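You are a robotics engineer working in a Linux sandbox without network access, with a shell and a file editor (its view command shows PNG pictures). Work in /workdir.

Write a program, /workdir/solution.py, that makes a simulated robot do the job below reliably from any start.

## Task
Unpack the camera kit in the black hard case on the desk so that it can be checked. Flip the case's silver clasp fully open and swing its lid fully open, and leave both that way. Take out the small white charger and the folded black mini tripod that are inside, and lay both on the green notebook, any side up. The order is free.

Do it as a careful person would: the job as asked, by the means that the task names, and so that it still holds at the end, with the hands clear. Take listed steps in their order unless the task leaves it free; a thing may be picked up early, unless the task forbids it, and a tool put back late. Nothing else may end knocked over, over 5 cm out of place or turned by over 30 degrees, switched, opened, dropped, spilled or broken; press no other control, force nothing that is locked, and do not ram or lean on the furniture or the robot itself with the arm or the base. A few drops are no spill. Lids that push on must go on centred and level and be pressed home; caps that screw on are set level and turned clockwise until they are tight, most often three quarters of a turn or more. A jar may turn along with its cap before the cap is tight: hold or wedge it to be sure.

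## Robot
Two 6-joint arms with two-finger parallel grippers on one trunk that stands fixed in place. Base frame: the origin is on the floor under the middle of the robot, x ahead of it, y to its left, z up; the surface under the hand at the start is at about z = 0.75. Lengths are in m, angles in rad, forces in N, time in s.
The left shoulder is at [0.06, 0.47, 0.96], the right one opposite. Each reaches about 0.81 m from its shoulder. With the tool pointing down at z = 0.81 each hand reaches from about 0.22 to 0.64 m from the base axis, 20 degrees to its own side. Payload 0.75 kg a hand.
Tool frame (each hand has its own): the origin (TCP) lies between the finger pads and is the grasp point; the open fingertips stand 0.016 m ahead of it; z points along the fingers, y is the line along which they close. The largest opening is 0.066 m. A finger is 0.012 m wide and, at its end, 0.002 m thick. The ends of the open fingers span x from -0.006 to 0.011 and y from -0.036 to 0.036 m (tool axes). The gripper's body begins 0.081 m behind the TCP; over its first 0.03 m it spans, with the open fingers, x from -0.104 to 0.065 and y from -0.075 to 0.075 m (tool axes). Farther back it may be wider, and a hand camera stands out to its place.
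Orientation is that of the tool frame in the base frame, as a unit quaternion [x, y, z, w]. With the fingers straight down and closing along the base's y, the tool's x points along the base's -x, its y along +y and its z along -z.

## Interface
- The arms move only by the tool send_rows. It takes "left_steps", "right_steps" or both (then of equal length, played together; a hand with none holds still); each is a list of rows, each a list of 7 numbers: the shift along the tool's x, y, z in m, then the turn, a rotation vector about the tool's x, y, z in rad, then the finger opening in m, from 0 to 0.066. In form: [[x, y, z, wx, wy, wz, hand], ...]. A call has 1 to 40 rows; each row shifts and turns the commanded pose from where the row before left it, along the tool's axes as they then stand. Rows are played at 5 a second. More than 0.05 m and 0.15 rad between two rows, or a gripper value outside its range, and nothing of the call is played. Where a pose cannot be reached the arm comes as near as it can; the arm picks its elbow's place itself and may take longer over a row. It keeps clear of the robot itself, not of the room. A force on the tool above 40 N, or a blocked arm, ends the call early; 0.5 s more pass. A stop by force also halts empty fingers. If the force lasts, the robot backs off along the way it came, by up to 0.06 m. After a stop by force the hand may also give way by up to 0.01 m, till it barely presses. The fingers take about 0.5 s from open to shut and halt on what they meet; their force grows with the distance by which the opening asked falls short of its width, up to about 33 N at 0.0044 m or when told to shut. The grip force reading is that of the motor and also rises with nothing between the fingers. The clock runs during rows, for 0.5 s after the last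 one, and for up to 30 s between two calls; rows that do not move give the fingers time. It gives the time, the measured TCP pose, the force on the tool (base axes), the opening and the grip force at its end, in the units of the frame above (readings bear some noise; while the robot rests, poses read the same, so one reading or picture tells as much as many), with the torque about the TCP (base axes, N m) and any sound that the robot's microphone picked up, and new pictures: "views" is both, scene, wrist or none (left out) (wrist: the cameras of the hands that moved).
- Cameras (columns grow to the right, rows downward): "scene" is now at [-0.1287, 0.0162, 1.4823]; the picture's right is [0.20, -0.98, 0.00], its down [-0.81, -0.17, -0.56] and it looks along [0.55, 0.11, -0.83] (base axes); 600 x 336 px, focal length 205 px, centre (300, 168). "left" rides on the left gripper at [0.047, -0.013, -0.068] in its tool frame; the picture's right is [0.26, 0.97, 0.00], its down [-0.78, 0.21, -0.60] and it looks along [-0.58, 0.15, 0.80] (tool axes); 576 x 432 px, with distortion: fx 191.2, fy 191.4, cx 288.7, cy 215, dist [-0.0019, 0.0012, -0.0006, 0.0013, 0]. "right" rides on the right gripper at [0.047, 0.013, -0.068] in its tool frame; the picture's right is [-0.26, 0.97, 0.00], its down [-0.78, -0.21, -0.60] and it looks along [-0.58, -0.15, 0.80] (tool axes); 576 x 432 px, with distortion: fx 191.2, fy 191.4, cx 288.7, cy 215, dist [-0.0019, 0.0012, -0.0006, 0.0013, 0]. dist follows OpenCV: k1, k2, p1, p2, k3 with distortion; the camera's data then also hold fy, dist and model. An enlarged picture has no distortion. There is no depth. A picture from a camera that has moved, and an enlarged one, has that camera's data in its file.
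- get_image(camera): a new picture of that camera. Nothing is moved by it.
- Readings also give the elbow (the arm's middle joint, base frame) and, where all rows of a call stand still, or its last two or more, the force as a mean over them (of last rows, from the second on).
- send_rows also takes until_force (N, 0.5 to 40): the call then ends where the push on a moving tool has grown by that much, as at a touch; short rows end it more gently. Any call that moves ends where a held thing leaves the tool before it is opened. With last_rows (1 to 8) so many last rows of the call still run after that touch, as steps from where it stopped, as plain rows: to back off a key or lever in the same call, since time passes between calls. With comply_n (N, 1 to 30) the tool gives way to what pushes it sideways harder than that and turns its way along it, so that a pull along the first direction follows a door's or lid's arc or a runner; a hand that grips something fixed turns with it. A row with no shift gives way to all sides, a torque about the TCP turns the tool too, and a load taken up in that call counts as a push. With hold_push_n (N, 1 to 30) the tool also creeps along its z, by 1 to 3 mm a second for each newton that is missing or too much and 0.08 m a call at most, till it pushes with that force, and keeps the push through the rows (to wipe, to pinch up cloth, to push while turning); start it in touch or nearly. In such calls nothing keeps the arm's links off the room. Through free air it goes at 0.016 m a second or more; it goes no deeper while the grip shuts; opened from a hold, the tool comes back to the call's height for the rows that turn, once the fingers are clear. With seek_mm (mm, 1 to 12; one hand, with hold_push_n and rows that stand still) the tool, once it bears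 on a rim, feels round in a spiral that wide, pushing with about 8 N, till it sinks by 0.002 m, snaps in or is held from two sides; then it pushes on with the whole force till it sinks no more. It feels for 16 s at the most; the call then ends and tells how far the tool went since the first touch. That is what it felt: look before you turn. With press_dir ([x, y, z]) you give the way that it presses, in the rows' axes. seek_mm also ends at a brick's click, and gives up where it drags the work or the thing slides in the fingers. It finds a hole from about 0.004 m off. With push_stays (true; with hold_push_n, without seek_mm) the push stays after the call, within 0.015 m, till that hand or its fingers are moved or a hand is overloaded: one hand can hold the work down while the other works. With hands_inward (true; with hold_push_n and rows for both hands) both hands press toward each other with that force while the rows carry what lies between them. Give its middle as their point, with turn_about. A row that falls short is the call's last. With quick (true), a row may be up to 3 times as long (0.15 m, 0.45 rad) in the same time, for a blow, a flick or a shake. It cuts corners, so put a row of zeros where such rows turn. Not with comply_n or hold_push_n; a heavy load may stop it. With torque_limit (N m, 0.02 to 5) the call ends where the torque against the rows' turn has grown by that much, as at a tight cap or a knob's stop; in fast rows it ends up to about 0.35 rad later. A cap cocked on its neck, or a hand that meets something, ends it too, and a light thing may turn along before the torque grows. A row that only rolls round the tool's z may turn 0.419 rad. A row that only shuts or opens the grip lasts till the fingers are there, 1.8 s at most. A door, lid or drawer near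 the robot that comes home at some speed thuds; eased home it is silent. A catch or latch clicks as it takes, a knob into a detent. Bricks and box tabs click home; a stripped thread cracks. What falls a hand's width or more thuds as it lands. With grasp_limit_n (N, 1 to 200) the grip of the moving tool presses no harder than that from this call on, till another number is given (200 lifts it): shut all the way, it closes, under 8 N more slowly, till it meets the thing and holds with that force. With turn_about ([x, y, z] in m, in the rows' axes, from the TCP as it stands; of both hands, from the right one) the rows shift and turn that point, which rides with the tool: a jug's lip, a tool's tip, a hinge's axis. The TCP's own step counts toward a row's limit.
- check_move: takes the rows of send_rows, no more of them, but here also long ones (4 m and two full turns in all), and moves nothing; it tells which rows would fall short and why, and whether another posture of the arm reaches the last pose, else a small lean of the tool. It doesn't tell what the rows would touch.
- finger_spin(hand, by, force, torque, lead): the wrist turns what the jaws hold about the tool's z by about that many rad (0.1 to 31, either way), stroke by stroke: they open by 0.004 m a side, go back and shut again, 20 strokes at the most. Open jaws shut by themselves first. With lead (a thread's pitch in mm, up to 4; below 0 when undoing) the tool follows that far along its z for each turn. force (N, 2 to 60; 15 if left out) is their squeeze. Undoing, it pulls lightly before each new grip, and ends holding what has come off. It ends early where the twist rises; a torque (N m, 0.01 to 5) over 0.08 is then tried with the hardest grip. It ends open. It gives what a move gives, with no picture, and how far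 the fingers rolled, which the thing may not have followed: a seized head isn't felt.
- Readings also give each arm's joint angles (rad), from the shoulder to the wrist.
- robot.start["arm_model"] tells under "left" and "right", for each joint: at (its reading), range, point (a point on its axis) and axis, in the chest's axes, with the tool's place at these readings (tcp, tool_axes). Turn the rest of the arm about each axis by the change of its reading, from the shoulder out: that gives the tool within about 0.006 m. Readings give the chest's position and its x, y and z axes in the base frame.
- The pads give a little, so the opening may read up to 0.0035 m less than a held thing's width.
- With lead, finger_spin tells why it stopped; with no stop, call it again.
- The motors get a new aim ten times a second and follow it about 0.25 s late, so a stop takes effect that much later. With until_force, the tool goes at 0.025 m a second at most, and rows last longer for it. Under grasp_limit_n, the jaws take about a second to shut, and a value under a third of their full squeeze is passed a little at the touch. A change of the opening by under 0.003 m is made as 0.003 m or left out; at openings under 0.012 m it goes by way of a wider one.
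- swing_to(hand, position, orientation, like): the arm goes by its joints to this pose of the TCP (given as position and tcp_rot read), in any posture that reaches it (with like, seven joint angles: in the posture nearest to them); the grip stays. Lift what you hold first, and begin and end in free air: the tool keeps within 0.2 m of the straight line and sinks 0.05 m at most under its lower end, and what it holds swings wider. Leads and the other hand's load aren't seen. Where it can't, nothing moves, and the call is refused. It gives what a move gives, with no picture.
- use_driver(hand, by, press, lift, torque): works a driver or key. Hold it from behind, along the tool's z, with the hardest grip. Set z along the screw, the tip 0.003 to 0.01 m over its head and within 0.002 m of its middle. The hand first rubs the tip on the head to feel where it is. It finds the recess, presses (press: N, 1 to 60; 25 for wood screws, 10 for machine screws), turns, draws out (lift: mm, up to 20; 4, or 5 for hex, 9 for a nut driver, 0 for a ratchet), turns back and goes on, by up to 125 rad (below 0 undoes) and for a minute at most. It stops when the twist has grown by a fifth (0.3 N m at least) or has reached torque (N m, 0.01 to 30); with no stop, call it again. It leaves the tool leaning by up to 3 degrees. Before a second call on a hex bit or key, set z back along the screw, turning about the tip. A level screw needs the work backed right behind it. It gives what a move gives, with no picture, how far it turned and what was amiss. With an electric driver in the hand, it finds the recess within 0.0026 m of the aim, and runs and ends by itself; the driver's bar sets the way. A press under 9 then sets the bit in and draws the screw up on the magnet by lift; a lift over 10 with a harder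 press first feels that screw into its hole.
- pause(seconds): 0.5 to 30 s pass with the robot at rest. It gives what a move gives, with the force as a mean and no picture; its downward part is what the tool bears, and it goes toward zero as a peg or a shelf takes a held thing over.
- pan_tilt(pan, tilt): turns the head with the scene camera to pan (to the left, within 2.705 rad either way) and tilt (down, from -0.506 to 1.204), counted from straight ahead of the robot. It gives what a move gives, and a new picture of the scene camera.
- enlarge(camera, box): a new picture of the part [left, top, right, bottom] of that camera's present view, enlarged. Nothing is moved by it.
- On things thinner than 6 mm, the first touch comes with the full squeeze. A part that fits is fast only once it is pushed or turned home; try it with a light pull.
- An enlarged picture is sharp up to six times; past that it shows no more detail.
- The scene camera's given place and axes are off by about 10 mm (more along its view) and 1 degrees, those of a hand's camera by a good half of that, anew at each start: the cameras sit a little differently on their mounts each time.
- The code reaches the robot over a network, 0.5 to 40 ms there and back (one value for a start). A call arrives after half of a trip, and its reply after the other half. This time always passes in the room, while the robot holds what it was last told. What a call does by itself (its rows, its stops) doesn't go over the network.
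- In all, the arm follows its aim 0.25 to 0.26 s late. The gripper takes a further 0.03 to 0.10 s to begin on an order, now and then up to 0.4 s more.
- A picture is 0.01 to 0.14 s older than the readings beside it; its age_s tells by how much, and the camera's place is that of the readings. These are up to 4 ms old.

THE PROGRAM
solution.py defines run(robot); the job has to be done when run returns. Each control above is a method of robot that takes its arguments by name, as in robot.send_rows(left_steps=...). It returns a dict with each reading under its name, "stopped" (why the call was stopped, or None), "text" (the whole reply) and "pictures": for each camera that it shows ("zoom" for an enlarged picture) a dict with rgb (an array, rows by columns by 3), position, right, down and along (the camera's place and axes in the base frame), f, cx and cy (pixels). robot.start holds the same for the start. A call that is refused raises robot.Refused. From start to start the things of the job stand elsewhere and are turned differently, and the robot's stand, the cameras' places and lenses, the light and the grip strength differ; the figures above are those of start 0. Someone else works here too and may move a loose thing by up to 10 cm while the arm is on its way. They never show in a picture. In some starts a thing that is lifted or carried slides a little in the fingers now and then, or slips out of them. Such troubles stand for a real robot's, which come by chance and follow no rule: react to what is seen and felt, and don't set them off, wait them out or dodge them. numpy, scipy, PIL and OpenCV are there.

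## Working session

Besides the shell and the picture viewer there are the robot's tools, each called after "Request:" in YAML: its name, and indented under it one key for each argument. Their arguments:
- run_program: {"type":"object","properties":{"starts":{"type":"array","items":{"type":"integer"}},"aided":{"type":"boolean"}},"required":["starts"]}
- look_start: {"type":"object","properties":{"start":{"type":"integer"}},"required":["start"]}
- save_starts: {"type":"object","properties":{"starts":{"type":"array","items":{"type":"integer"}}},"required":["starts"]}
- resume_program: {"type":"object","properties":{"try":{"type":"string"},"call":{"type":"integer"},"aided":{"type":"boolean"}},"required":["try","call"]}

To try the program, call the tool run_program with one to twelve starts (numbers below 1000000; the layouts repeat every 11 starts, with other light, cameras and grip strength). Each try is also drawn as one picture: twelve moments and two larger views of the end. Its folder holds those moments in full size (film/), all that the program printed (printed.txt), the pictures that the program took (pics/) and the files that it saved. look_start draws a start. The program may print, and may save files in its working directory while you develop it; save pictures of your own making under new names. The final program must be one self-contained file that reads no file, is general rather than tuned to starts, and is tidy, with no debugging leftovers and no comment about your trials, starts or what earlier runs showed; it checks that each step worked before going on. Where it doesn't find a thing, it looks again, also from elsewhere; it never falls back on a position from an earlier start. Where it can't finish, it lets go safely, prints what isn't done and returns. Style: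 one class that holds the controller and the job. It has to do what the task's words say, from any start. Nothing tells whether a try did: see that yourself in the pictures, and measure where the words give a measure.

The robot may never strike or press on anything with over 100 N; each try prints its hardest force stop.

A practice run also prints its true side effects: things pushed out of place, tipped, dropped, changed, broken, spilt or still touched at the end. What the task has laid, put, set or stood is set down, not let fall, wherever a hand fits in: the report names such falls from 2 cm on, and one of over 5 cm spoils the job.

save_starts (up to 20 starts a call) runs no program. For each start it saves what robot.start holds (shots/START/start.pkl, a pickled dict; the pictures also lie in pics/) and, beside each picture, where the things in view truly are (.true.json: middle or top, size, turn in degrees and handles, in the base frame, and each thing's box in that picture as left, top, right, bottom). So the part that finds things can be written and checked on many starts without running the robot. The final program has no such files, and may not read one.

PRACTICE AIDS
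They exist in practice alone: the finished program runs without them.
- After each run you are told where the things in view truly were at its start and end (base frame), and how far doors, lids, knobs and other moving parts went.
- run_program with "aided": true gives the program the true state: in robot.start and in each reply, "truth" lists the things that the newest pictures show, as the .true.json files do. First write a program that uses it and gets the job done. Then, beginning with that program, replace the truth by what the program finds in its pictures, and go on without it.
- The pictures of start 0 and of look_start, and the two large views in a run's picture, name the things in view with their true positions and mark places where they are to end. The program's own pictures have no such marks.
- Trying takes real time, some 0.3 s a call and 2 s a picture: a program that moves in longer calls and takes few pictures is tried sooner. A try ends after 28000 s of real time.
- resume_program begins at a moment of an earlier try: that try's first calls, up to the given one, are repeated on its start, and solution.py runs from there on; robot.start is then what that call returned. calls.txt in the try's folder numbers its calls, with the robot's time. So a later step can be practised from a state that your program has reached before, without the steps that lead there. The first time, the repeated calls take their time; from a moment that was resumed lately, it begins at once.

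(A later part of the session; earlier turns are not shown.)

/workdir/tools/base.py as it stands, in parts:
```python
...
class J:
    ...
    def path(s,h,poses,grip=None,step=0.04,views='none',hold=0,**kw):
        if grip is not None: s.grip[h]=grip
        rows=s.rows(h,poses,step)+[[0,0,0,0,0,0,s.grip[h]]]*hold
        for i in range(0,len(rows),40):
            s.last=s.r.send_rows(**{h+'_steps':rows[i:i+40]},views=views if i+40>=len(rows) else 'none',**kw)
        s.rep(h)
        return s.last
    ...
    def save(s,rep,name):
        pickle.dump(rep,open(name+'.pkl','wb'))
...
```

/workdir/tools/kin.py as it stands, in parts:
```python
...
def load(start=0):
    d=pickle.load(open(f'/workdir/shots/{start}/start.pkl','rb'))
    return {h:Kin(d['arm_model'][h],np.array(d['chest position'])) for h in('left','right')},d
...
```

View /workdir/viz/m.png

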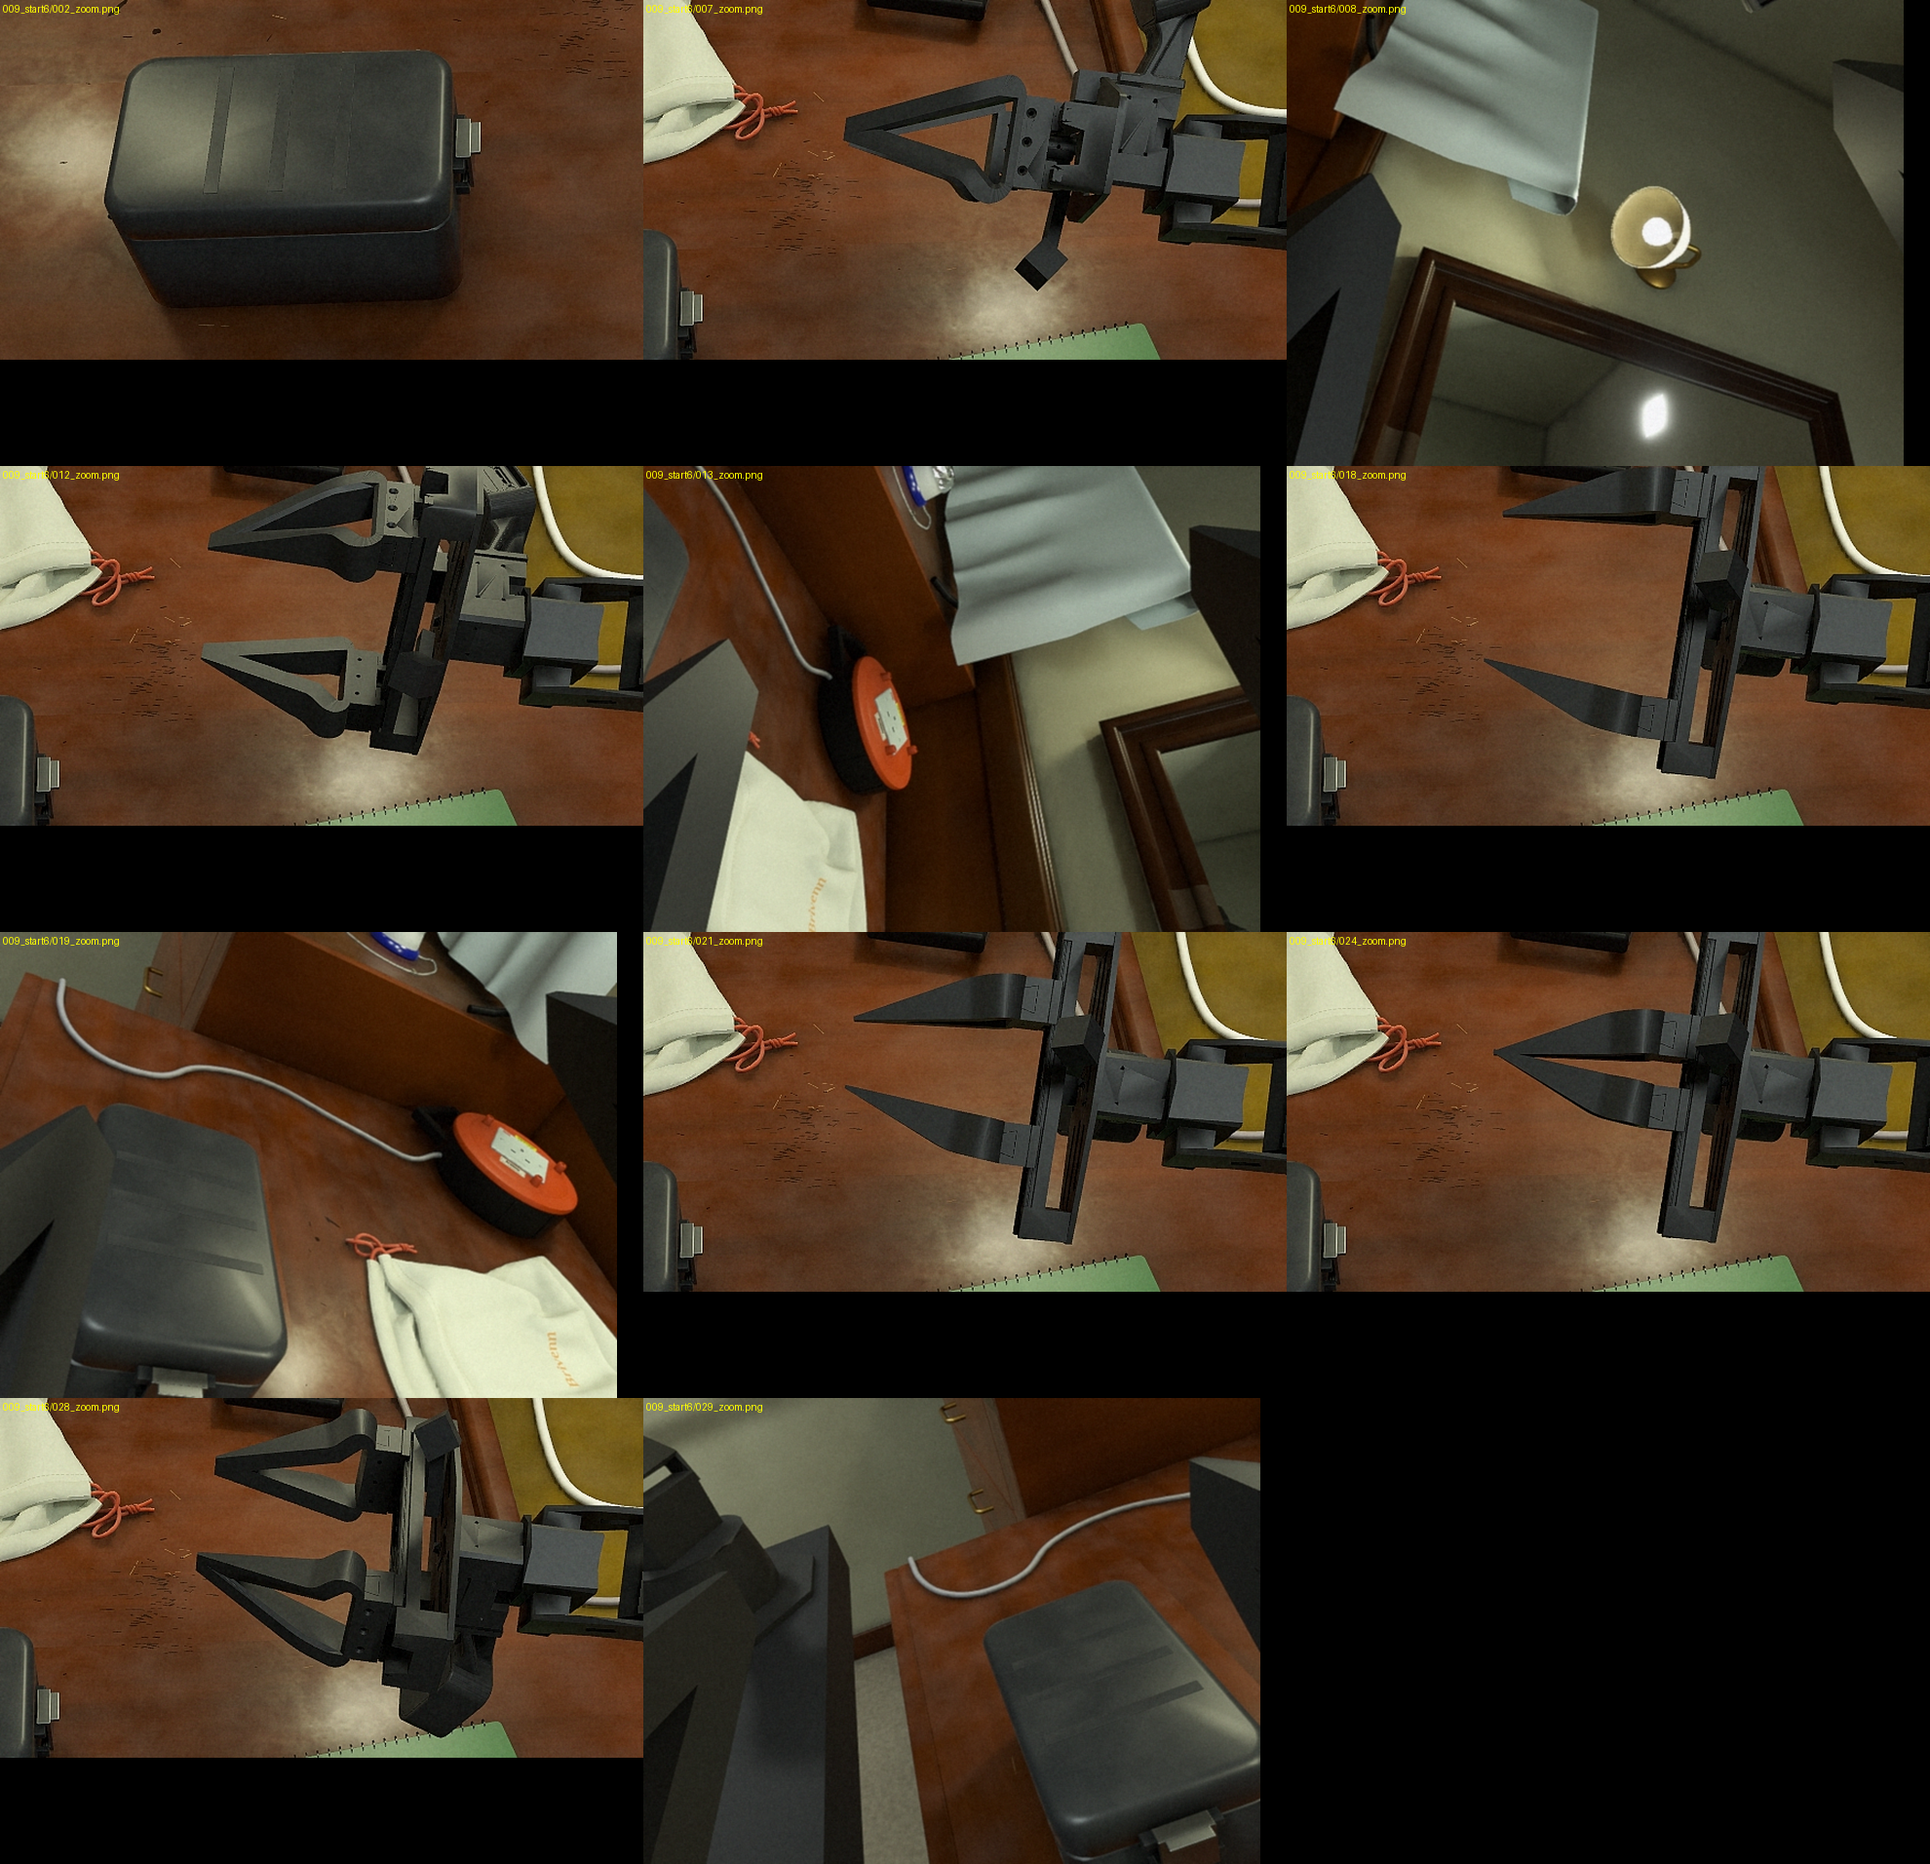

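```bash
cd /workdir; cat > tools/cam.py <<'E'
import numpy as np, cv2, pickle, json
from scipy.spatial.transform import Rotation as Rot
from PIL import Image
np.set_printoptions(suppress=True, linewidth=200, precision=4)
def loadpic(path):
    d=json.load(open(path.replace('.png','.json')))
    d={k:(np.array(v) if isinstance(v,list) else v) for k,v in d.items()}
    d['rgb']=np.array(Image.open(path).convert('RGB')); return d
def proj(c,P):
    d=np.asarray(P)-c['position']; z=d@c['along']
    return np.stack([c['cx']+c['f']*(d@c['right'])/z, c['cy']+c.get('fy',c['f'])*(d@c['down'])/z],-1)
def rectify(c,O,U,Vv,ur,vr,s=6,grid=10,gain=1.0):
    us=np.arange(ur[0]*s,ur[1]*s)/s; vs=np.arange(vr[0]*s,vr[1]*s)/s
    G=O+us[None,:,None]*np.array(U)/1000+vs[:,None,None]*np.array(Vv)/1000
    uv=(proj(c,G)-0.5).astype(np.float32)
    im=cv2.remap(c['rgb'],uv[...,0],uv[...,1],cv2.INTER_CUBIC)
    im=np.clip(255*(im/255.)**gain,0,255).astype(np.uint8)
    if grid:
        ov=im.copy()
        for u in range(-300,300,grid):
            if ur[0]<=u<ur[1]:
                x=int((u-ur[0])*s); cv2.line(ov,(x,0),(x,9999),(0,255,255),1); cv2.putText(im,str(u),(x+2,12),0,0.4,(255,255,0))
            if vr[0]<=u<vr[1]:
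                y=int((u-vr[0])*s); cv2.line(ov,(0,y),(9999,y),(0,255,255),1); cv2.putText(im,str(u),(2,y-2),0,0.4,(255,255,0))
        im=cv2.addWeighted(im,0.75,ov,0.25,0)
    return im
E
cat > /tmp/t.py <<'E'
import sys; sys.path.insert(0,'tools')
from cam import *
out=[]
for n,ax,off in (('y',0,0.033),('x30',1,0),('x0',1,0)):
    r,l=pickle.load(open(f'runs/009_start6/f_{n}.pkl','rb'))
    c=r['pictures']['zoom']; p=np.array(l['right_position']); R=Rot.from_quat(l['right_tcp_rot']).as_matrix()
    out.append(rectify(c,p+off*R[:,1],R[:,ax],R[:,2],(-60,70),(-110,40),5,gain=0.6))
Image.fromarray(np.hstack(out)).save('viz/m.png')
E
python3 /tmp/t.py
```

```text
(no output)
```

View /workdir/viz/m.png

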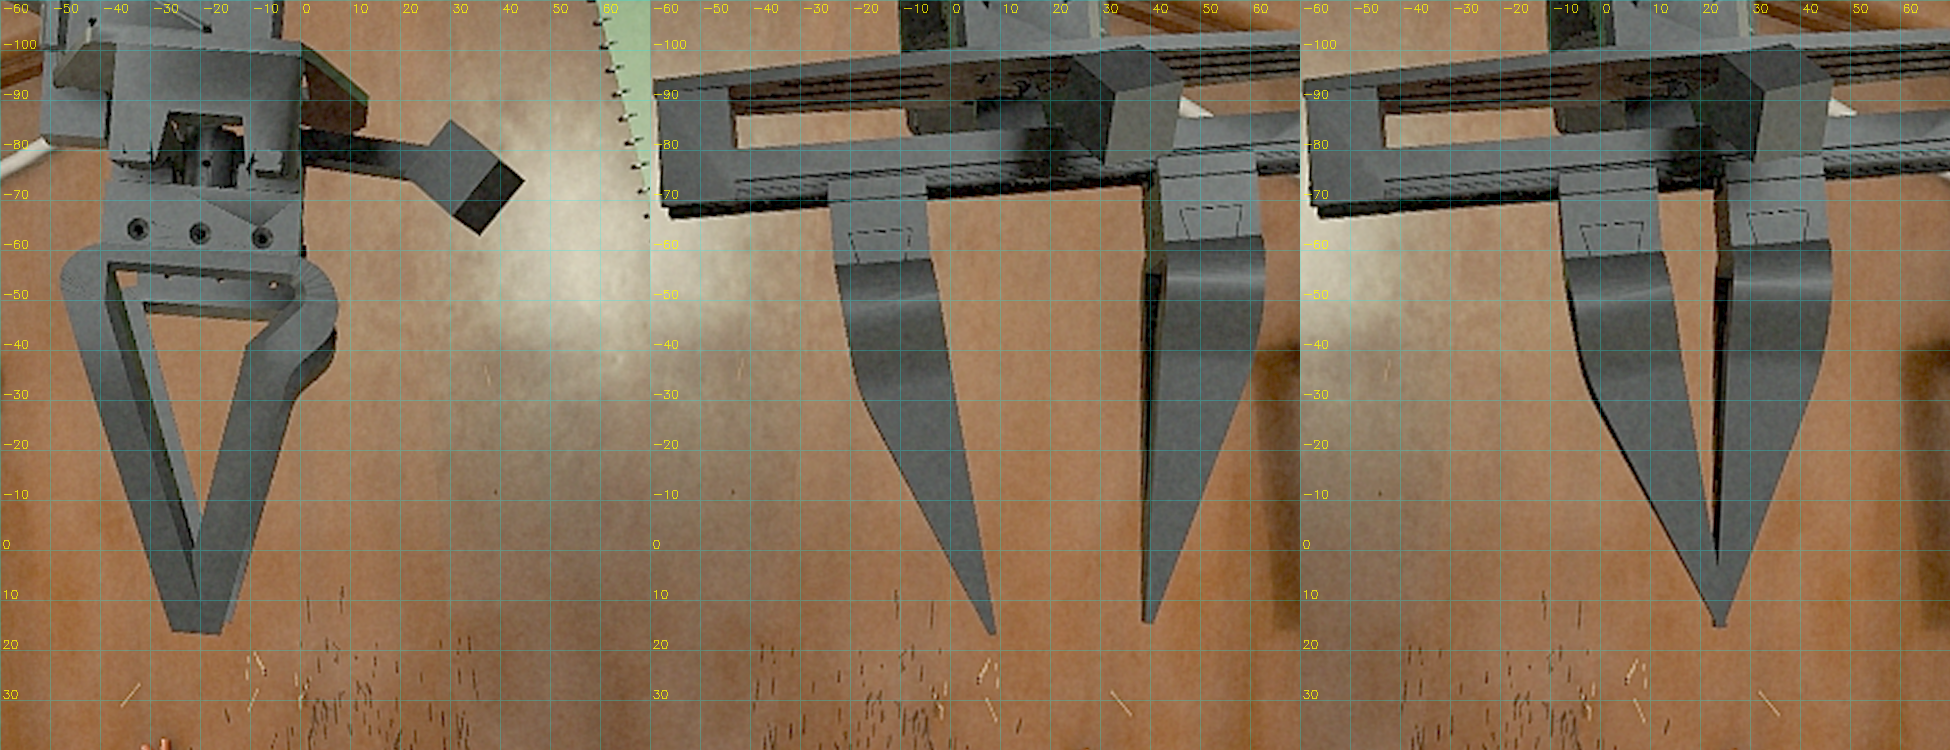

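```bash
cd /workdir; cat > /tmp/t.py <<'E'
import sys; sys.path.insert(0,'tools')
from cam import *
fs=['runs/009_start6/pics/002_zoom.png','runs/002_start0/pics/001_zoom.png','runs/004_start0/pics/006_right.png','runs/008_start0/pics/161_right.png','runs/003_start6/pics/091_right.png','runs/008_start0/pics/158_zoom.png']
import glob
fs+=[f'shots/{s}/pics/000_left.png' for s in (1,2,3)]
rows=[]
for f in fs:
    im=cv2.GaussianBlur(loadpic(f)['rgb'].astype(np.float32),(0,0),0.8)
    r,g,b=im[...,0],im[...,1],im[...,2]
    red=(r-0.5*(g+b))/(r+0.5*(g+b)+10)
    o=np.zeros((432,600),np.uint8); o[:red.shape[0],:red.shape[1]]=np.clip(red*500+50,0,255)
    rows.append(cv2.applyColorMap(o,cv2.COLORMAP_TURBO)[...,::-1])
Image.fromarray(np.vstack([np.hstack(rows[i:i+3]) for i in (0,3,6)])).save('viz/m.png')
E
python3 /tmp/t.py
```

```text
(no output)
```

View /workdir/viz/m.png

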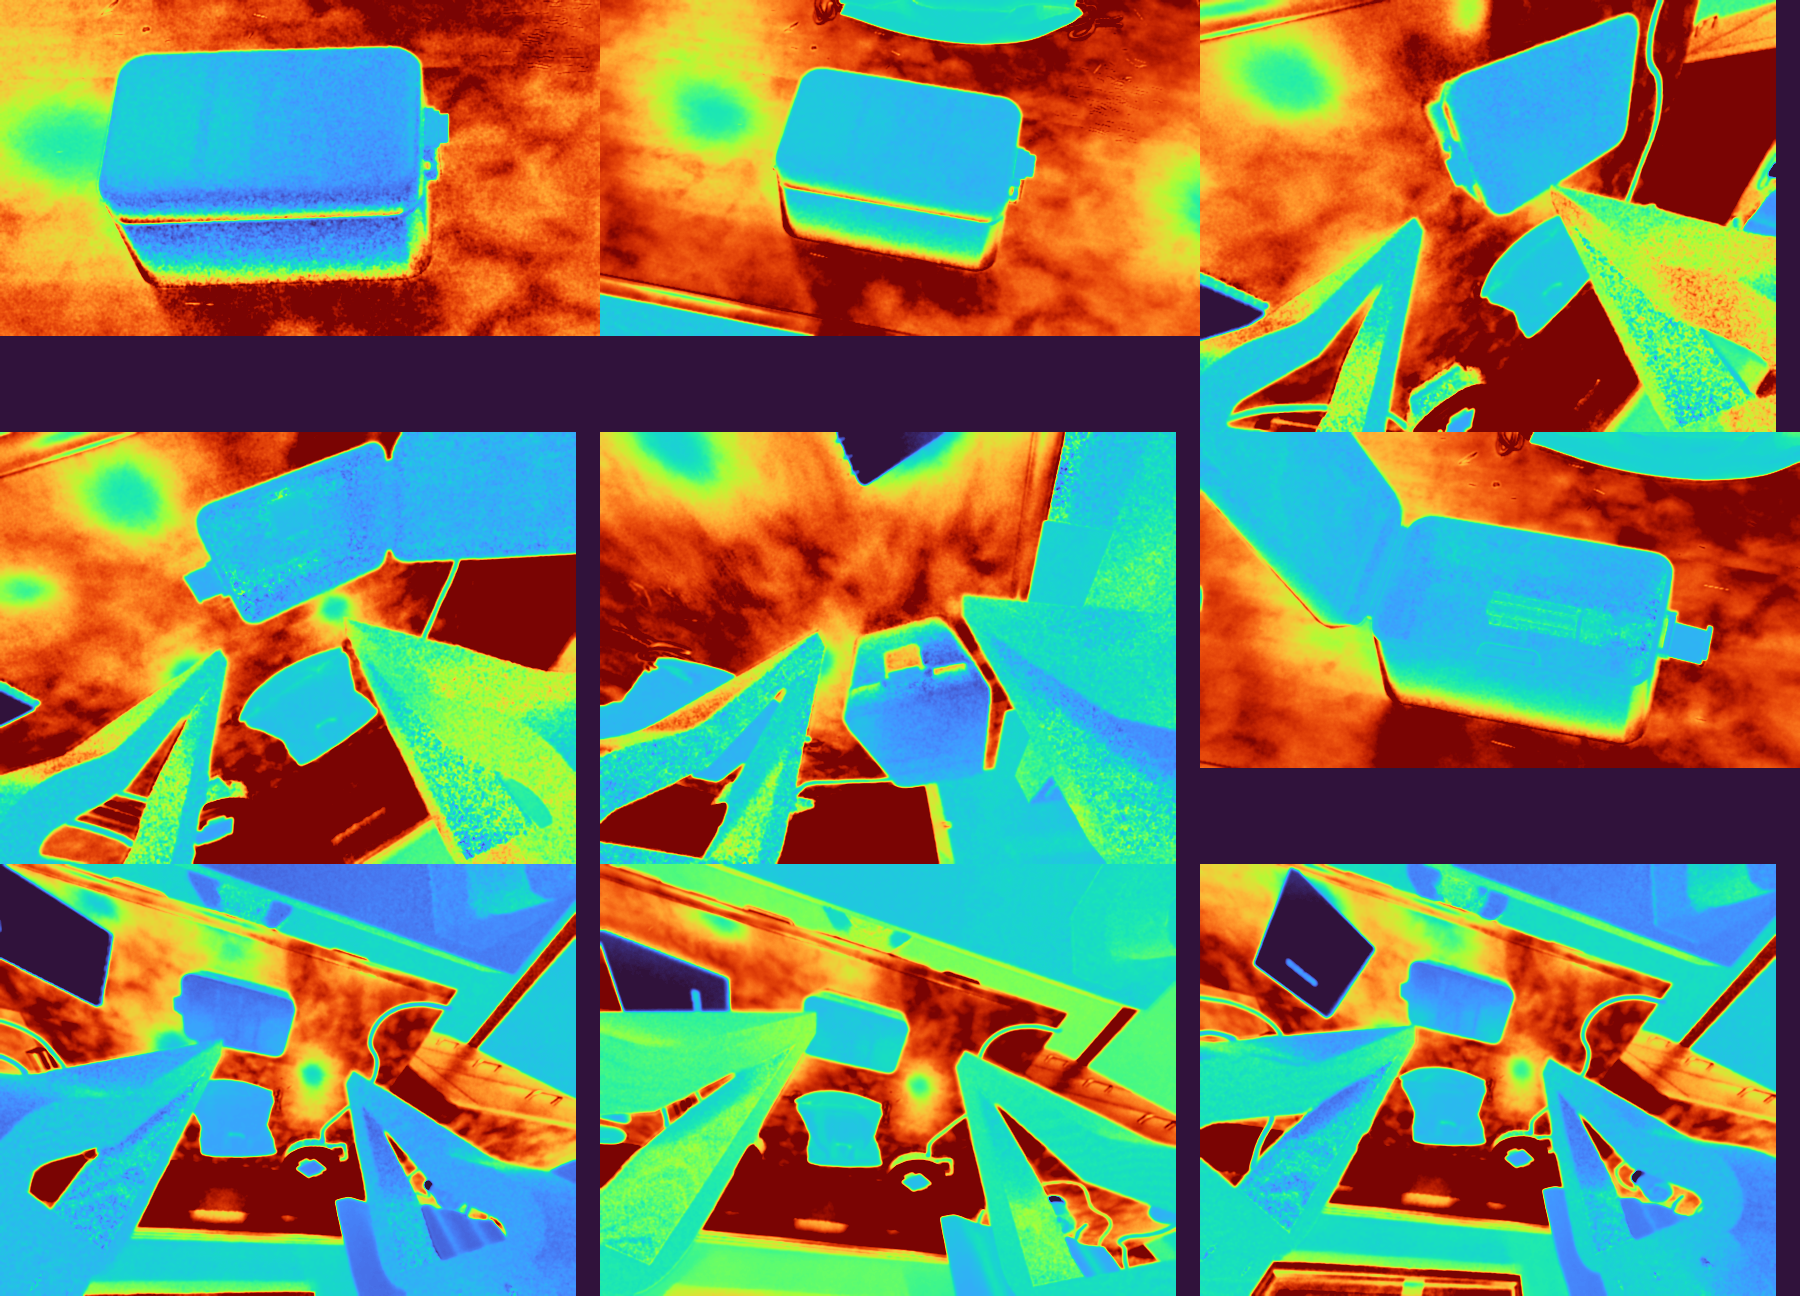

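```bash
cd /workdir; ls; ls tools viz runs shots | head -150; cat tools/base.py; cat tools/kin.py; cat tools/cam.py
```

```text
pics
runs
shots
solution.py
start0
tools
viz
runs:
002_start0
003_start6
004_start0
005_start0
006_start0
007_start0
008_start0
009_start6

shots:
0
1
10
11
12
13
14
15
16
17
18
19
2
3
4
5
6
7
8
9

tools:
base.py
cam.py
kin.py
mont.py
truths.py

viz:
m.png
scenes.png
import numpy as np, pickle
from scipy.spatial.transform import Rotation as Rot
from PIL import Image
np.set_printoptions(suppress=True, linewidth=200)
def frame(z, y):
    z=np.array(z,float); z/=np.linalg.norm(z)
    y=np.array(y,float); y-=z*(y@z); y/=np.linalg.norm(y)
    return np.column_stack([np.cross(y,z),y,z])
def V(*a): return np.array(a,float)
class J:
    def __init__(s, robot):
        s.r=robot; s.last=robot.start
        s.cmd={h:s.pose(h) for h in('left','right')}
        s.grip={h:float(min(0.066,s.last[h+'_opening'])) for h in('left','right')}
        s.n=0; s.log=[]
    def pose(s,h):
        return np.array(s.last[h+'_position']), Rot.from_quat(s.last[h+'_tcp_rot']).as_matrix()
    def rep(s,h):
        p,R=s.cmd[h]
        pm,Rm=s.pose(h)
        s.log.append((h,p.copy(),R.copy(),{k:v for k,v in s.last.items() if k not in('pictures',)})); pickle.dump(s.log,open('log.pkl','wb'))
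        print(h,'cmd',np.round(p,4),'err',np.round((pm-p)*1000,1),'rot',np.round(np.degrees(Rot.from_matrix(Rm@R.T).as_rotvec()),1),s.last['stopped'],'F',s.last[h+'_force'],'op',s.last[h+'_opening'],s.last[h+'_gripper_force'],'t',s.last['time'],[l for l in s.last['text'].split('\n') if 'sound' in l or 'hear' in l])
    def rows(s,h,poses,step=0.04,rstep=0.13):
        rows=[]
        p0,R0=s.cmd[h]
        for p,R in poses:
            w=Rot.from_matrix(R0.T@R).as_rotvec()
            n=int(max(1,np.ceil(np.linalg.norm(p-p0)/step),np.ceil(np.linalg.norm(w)/rstep)))
            Rc=R0
            for i in range(n):
                rows.append([*(Rc.T@(p-p0)/n),*(w/n),s.grip[h]])
                Rc=Rc@Rot.from_rotvec(w/n).as_matrix()
            p0,R0=p,R
        s.cmd[h]=(np.array(p0),R0)
        return [[float(v) for v in r] for r in rows]
    def path(s,h,poses,grip=None,step=0.04,views='none',hold=0,**kw):
        if grip is not None: s.grip[h]=grip
        rows=s.rows(h,poses,step)+[[0,0,0,0,0,0,s.grip[h]]]*hold
        for i in range(0,len(rows),40):
            s.last=s.r.send_rows(**{h+'_steps':rows[i:i+40]},views=views if i+40>=len(rows) else 'none',**kw)
        s.rep(h)
        return s.last
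    def move(s,h,p,R=None,**kw):
        return s.path(h,[(np.array(p,float),s.cmd[h][1] if R is None else R)],**kw)
    def goto(s,h,p,R=None,n=2,**kw):
        p=np.array(p,float)
        views=kw.pop('views','none')
        s.move(h,p,R,hold=2,**kw)
        for i in range(n):
            e=p-s.pose(h)[0]
            if np.linalg.norm(e)<0.001: break
            s.move(h,s.cmd[h][0]+e,hold=2)
        if views!='none': s.move(h,s.cmd[h][0],views=views)
        return s.last
    def pause(s,t,h='right'):
        s.last=s.r.pause(seconds=t); s.rep(h)
    def save(s,rep,name):
        pickle.dump(rep,open(name+'.pkl','wb'))
    def zoomat(s,cam,P,k=6,name=None):
        pic=s.r.get_image(camera=cam)
        c=pic['pictures'][cam]
        d=np.array(P)-c['position']
        u=c['cx']+c['f']*(d@c['right'])/(d@c['along']); v=c['cy']+c['f']*(d@c['down'])/(d@c['along'])
        H,W=c['rgb'].shape[:2]
        w,h=W/k,H/k
        u=np.clip(u,w/2,W-w/2); v=np.clip(v,h/2,H-h/2)
        r=s.r.enlarge(camera=cam,box=[float(u-w/2),float(v-h/2),float(u+w/2),float(v+h/2)])
        if name: s.save(pic,name+'_full'); s.save(r,name)
        return r

    def truth(s,name,rep=None):
        rep=rep or s.last
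        for t in rep.get('truth',[]):
            if t['name']==name: return t
    def zs(s,P,k=6,name=None):
        c=s.r.start['pictures']['scene']
        d=np.array(P)-c['position']
        u=c['cx']+c['f']*(d@c['right'])/(d@c['along']); v=c['cy']+c['f']*(d@c['down'])/(d@c['along'])
        H,W=c['rgb'].shape[:2]
        w,h=W/k,H/k
        u=np.clip(u,w/2,W-w/2); v=np.clip(v,h/2,H-h/2)
        r=s.r.enlarge(camera='scene',box=[float(u-w/2),float(v-h/2),float(u+w/2),float(v+h/2)])
        print('   truth',[(t['name'],t.get('now'),t['centre']) for t in r.get('truth',[]) if 'case' in t['name'] or 'char' in t['name'] or 'trip' in t['name']])
        return r
def tilt(a):
    a=np.radians(a)
    return frame([0,np.sin(a),-np.cos(a)],[0,np.cos(a),np.sin(a)])
import numpy as np, pickle
from scipy.spatial.transform import Rotation as Rot
np.set_printoptions(suppress=True, linewidth=200, precision=4)
class Kin:
    def __init__(s,m,chest=(0,0,0.96)):
        s.at=np.array(m['at']); s.pt=np.array(m['point'])+chest; ax=np.array(m['axis'])
        s.ax=ax/np.maximum(np.linalg.norm(ax,axis=1),1e-9)[:,None]
        s.rng=np.array(m['range']); s.tcp=np.array(m['tcp'])+chest
        s.R=Rot.from_matrix(np.array(m['tool_axes']).T).as_matrix()
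    def fk(s,q,full=False):
        R=np.eye(3); t=np.zeros(3); P=[];A=[]
        for i in range(7):
            P.append(R@s.pt[i]+t); A.append(R@s.ax[i])
            Ri=Rot.from_rotvec(s.ax[i]*(q[i]-s.at[i])).as_matrix()
            t=t+R@(s.pt[i]-Ri@s.pt[i]); R=R@Ri
        p=R@s.tcp+t; Rt=R@s.R
        if full: return p,Rt,np.array(P),np.array(A)
        return p,Rt
    def jac(s,q):
        p,R,P,A=s.fk(q,True)
        return p,R,np.vstack([np.cross(A,p-P).T,A.T])
    def ik(s,p,R,q):
        q=np.array(q,float)
        for i in range(200):
            pc,Rc,J=s.jac(q)
            e=np.r_[p-pc,Rot.from_matrix(R@Rc.T).as_rotvec()]
            if np.abs(e).max()<1e-6: break
            W=np.array([1,1,1,.2,.2,.2]); Jw=J*W[:,None]
            dq=Jw.T@np.linalg.solve(Jw@Jw.T+1e-5*np.eye(6),e*W)
            dq*=min(1,0.2/np.abs(dq).max())
            q=np.clip(q+dq,s.rng[:,0],s.rng[:,1])
        return q,np.linalg.norm(e[:3]),np.linalg.norm(e[3:])
def load(start=0):
    d=pickle.load(open(f'/workdir/shots/{start}/start.pkl','rb'))
    return {h:Kin(d['arm_model'][h],np.array(d['chest position'])) for h in('left','right')},d
def frame(z, y):
    z=np.array(z,float); z/=np.linalg.norm(z)
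    y=np.array(y,float); y-=z*(y@z); y/=np.linalg.norm(y)
    return np.column_stack([np.cross(y,z),y,z])
import numpy as np, cv2, pickle, json
from scipy.spatial.transform import Rotation as Rot
from PIL import Image
np.set_printoptions(suppress=True, linewidth=200, precision=4)
def loadpic(path):
    d=json.load(open(path.replace('.png','.json')))
    d={k:(np.array(v) if isinstance(v,list) else v) for k,v in d.items()}
    d['rgb']=np.array(Image.open(path).convert('RGB')); return d
def proj(c,P):
    d=np.asarray(P)-c['position']; z=d@c['along']
    return np.stack([c['cx']+c['f']*(d@c['right'])/z, c['cy']+c.get('fy',c['f'])*(d@c['down'])/z],-1)
def rectify(c,O,U,Vv,ur,vr,s=6,grid=10,gain=1.0):
    us=np.arange(ur[0]*s,ur[1]*s)/s; vs=np.arange(vr[0]*s,vr[1]*s)/s
    G=O+us[None,:,None]*np.array(U)/1000+vs[:,None,None]*np.array(Vv)/1000
    uv=(proj(c,G)-0.5).astype(np.float32)
    im=cv2.remap(c['rgb'],uv[...,0],uv[...,1],cv2.INTER_CUBIC)
    im=np.clip(255*(im/255.)**gain,0,255).astype(np.uint8)
    if grid:
        ov=im.copy()
        for u in range(-300,300,grid):
            if ur[0]<=u<ur[1]:
                x=int((u-ur[0])*s); cv2.line(ov,(x,0),(x,9999),(0,255,255),1); cv2.putText(im,str(u),(x+2,12),0,0.4,(255,255,0))
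            if vr[0]<=u<vr[1]:
                y=int((u-vr[0])*s); cv2.line(ov,(0,y),(9999,y),(0,255,255),1); cv2.putText(im,str(u),(2,y-2),0,0.4,(255,255,0))
        im=cv2.addWeighted(im,0.75,ov,0.25,0)
    return im
```

```bash
cd /workdir; cat solution.py | tail -80; cat tools/truths.py; cat tools/mont.py; ls shots/0 shots/0/pics; cat shots/0/pics/*scene.true.json | head -120
```

```text
            n=int(max(1,np.ceil(np.linalg.norm(p-p0)/step),np.ceil(np.linalg.norm(w)/rstep)))
            Rc=R0
            for i in range(n):
                rows.append([*(Rc.T@(p-p0)/n),*(w/n),s.grip[h]])
                Rc=Rc@Rot.from_rotvec(w/n).as_matrix()
            p0,R0=p,R
        s.cmd[h]=(np.array(p0),R0)
        return [[float(v) for v in r] for r in rows]
    def path(s,h,poses,grip=None,step=0.04,views='none',hold=0,**kw):
        if grip is not None: s.grip[h]=grip
        rows=s.rows(h,poses,step)+[[0,0,0,0,0,0,s.grip[h]]]*hold
        for i in range(0,len(rows),40):
            s.last=s.r.send_rows(**{h+'_steps':rows[i:i+40]},views=views if i+40>=len(rows) else 'none',**kw)
        s.rep(h)
        return s.last
    def move(s,h,p,R=None,**kw):
        return s.path(h,[(np.array(p,float),s.cmd[h][1] if R is None else R)],**kw)
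    def goto(s,h,p,R=None,n=2,**kw):
        p=np.array(p,float)
        views=kw.pop('views','none')
        s.move(h,p,R,hold=2,**kw)
        for i in range(n):
            e=p-s.pose(h)[0]
            if np.linalg.norm(e)<0.001: break
            s.move(h,s.cmd[h][0]+e,hold=2)
        if views!='none': s.move(h,s.cmd[h][0],views=views)
        return s.last
    def pause(s,t,h='right'):
        s.last=s.r.pause(seconds=t); s.rep(h)
    def save(s,rep,name):
        pickle.dump(rep,open(name+'.pkl','wb'))
    def zoomat(s,cam,P,k=6,name=None):
        pic=s.r.get_image(camera=cam)
        c=pic['pictures'][cam]
        d=np.array(P)-c['position']
        u=c['cx']+c['f']*(d@c['right'])/(d@c['along']); v=c['cy']+c['f']*(d@c['down'])/(d@c['along'])
        H,W=c['rgb'].shape[:2]
        w,h=W/k,H/k
        u=np.clip(u,w/2,W-w/2); v=np.clip(v,h/2,H-h/2)
        r=s.r.enlarge(camera=cam,box=[float(u-w/2),float(v-h/2),float(u+w/2),float(v+h/2)])
        if name: s.save(pic,name+'_full'); s.save(r,name)
        return r

    def truth(s,name,rep=None):
        rep=rep or s.last
        for t in rep.get('truth',[]):
            if t['name']==name: return t
    def zs(s,P,k=6,name=None):
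        c=s.r.start['pictures']['scene']
        d=np.array(P)-c['position']
        u=c['cx']+c['f']*(d@c['right'])/(d@c['along']); v=c['cy']+c['f']*(d@c['down'])/(d@c['along'])
        H,W=c['rgb'].shape[:2]
        w,h=W/k,H/k
        u=np.clip(u,w/2,W-w/2); v=np.clip(v,h/2,H-h/2)
        r=s.r.enlarge(camera='scene',box=[float(u-w/2),float(v-h/2),float(u+w/2),float(v+h/2)])
        print('   truth',[(t['name'],t.get('now'),t['centre']) for t in r.get('truth',[]) if 'case' in t['name'] or 'char' in t['name'] or 'trip' in t['name']])
        return r
def tilt(a):
    a=np.radians(a)
    return frame([0,np.sin(a),-np.cos(a)],[0,np.cos(a),np.sin(a)])
def run(robot):
    j=J(robot)
    P=np.array(j.truth('hard case clasp')['pivot'])
    cam=robot.start['pictures']['scene']['position']
    j.move('left',V(0.28,0.33,1.1),frame([0,0,-1],[0,1,0]))
    j.zs(P+V(0,0.095,0.0),5)
    T=V(0.28,-0.05,1.05)
    d=T-cam; d/=np.linalg.norm(d)
    z=np.cross([0,0,1],d); z/=np.linalg.norm(z)
    y=np.cross(d,z)
    for name,yy in (('y',-d),('m',-d+y),('x',y),('n',d+y),):
        R=frame(z,yy)
        print(name,R)
        j.goto('right',T,R,grip=0.066,views='wrist',n=1)
        r=j.zs(T-0.04*z,4.5); j.save((r,j.last),'f_'+name)
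        r=robot.enlarge(camera='right',box=[192,144,384,288]); j.save(r,'w_'+name)
        if name=='x':
            for g in (0.03,0.0):
                j.move('right',j.cmd['right'][0],grip=g,hold=4,views='wrist')
                r=j.zs(T-0.04*z,4.5); j.save((r,j.last),'f_x%d'%(g*1000))
import json,glob,pickle
for s in range(20):
    th={}
    for c in ['scene','left','right']:
        for t in json.load(open(f'shots/{s}/pics/000_{c}.true.json'))['things']:
            th[t['name']]=t
    d=pickle.load(open(f'shots/{s}/start.pkl','rb'))
    print('---',s,d['left_position'],d['right_position'],d['head pan, tilt'],d['chest position'], d['pictures']['scene']['position'], d['pictures']['scene']['f'], d['pictures']['left']['f'])
    for n,t in sorted(th.items()):
        print('  ',n,{k:v for k,v in t.items() if k not in('name','box','moves','now','tilt')})
import sys
from PIL import Image, ImageDraw
def mont(out, files, cols=3, scale=1.0):
    ims=[Image.open(f).convert('RGB') for f in files]
    w=int(max(i.width for i in ims)*scale); h=int(max(i.height for i in ims)*scale)
    rows=(len(ims)+cols-1)//cols
    W=Image.new('RGB',(w*cols,h*rows))
    for k,(i,f) in enumerate(zip(ims,files)):
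        i=i.resize((int(i.width*scale),int(i.height*scale)),Image.LANCZOS)
        ImageDraw.Draw(i).text((3,3),'/'.join(f.split('/')[-3:]).replace('/pics',''),fill=(255,255,0))
        W.paste(i,((k%cols)*w,(k//cols)*h))
    W.save(out)
if __name__=='__main__':
    mont(sys.argv[1],sys.argv[4:],int(sys.argv[2]),float(sys.argv[3]))
shots/0:
pics
start.pkl

shots/0/pics:
000_left.json
000_left.png
000_left.true.json
000_right.json
000_right.png
000_right.true.json
000_scene.json
000_scene.png
000_scene.true.json
{"time_s": 0.0, "things": [{"name": "hard case clasp", "centre": [0.36, -0.003, 0.826], "handles": [[0.36, -0.009, 0.839]], "moves": "turns", "axis": [1.0, 0.0, 0.0], "pivot": [0.36, 0.0, 0.813], "now": 0.0, "shut_open": [0.0, 100.0]}, {"name": "hard case lid", "centre": [0.36, 0.099, 0.849], "handles": [[0.36, 0.0, 0.834]], "moves": "turns", "axis": [-1.0, 0.0, 0.0], "pivot": [0.36, 0.196, 0.829], "now": -0.0, "shut_open": [0.0, 115.0], "box": [278, 139, 330, 172]}, {"name": "notebook", "centre": [0.327, -0.307, 0.756], "size": [0.155, 0.21, 0.013], "yaw": -88.0, "tilt": 0, "foot_top_z": [0.75, 0.763], "box": [382, 167, 429, 220]}, {"name": "hard case", "centre": [0.36, 0.096, 0.789], "size": [0.115, 0.198, 0.079], "yaw": 0.0, "tilt": 0, "foot_top_z": [0.75, 0.829], "box": [279, 162, 329, 182]}]}
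```

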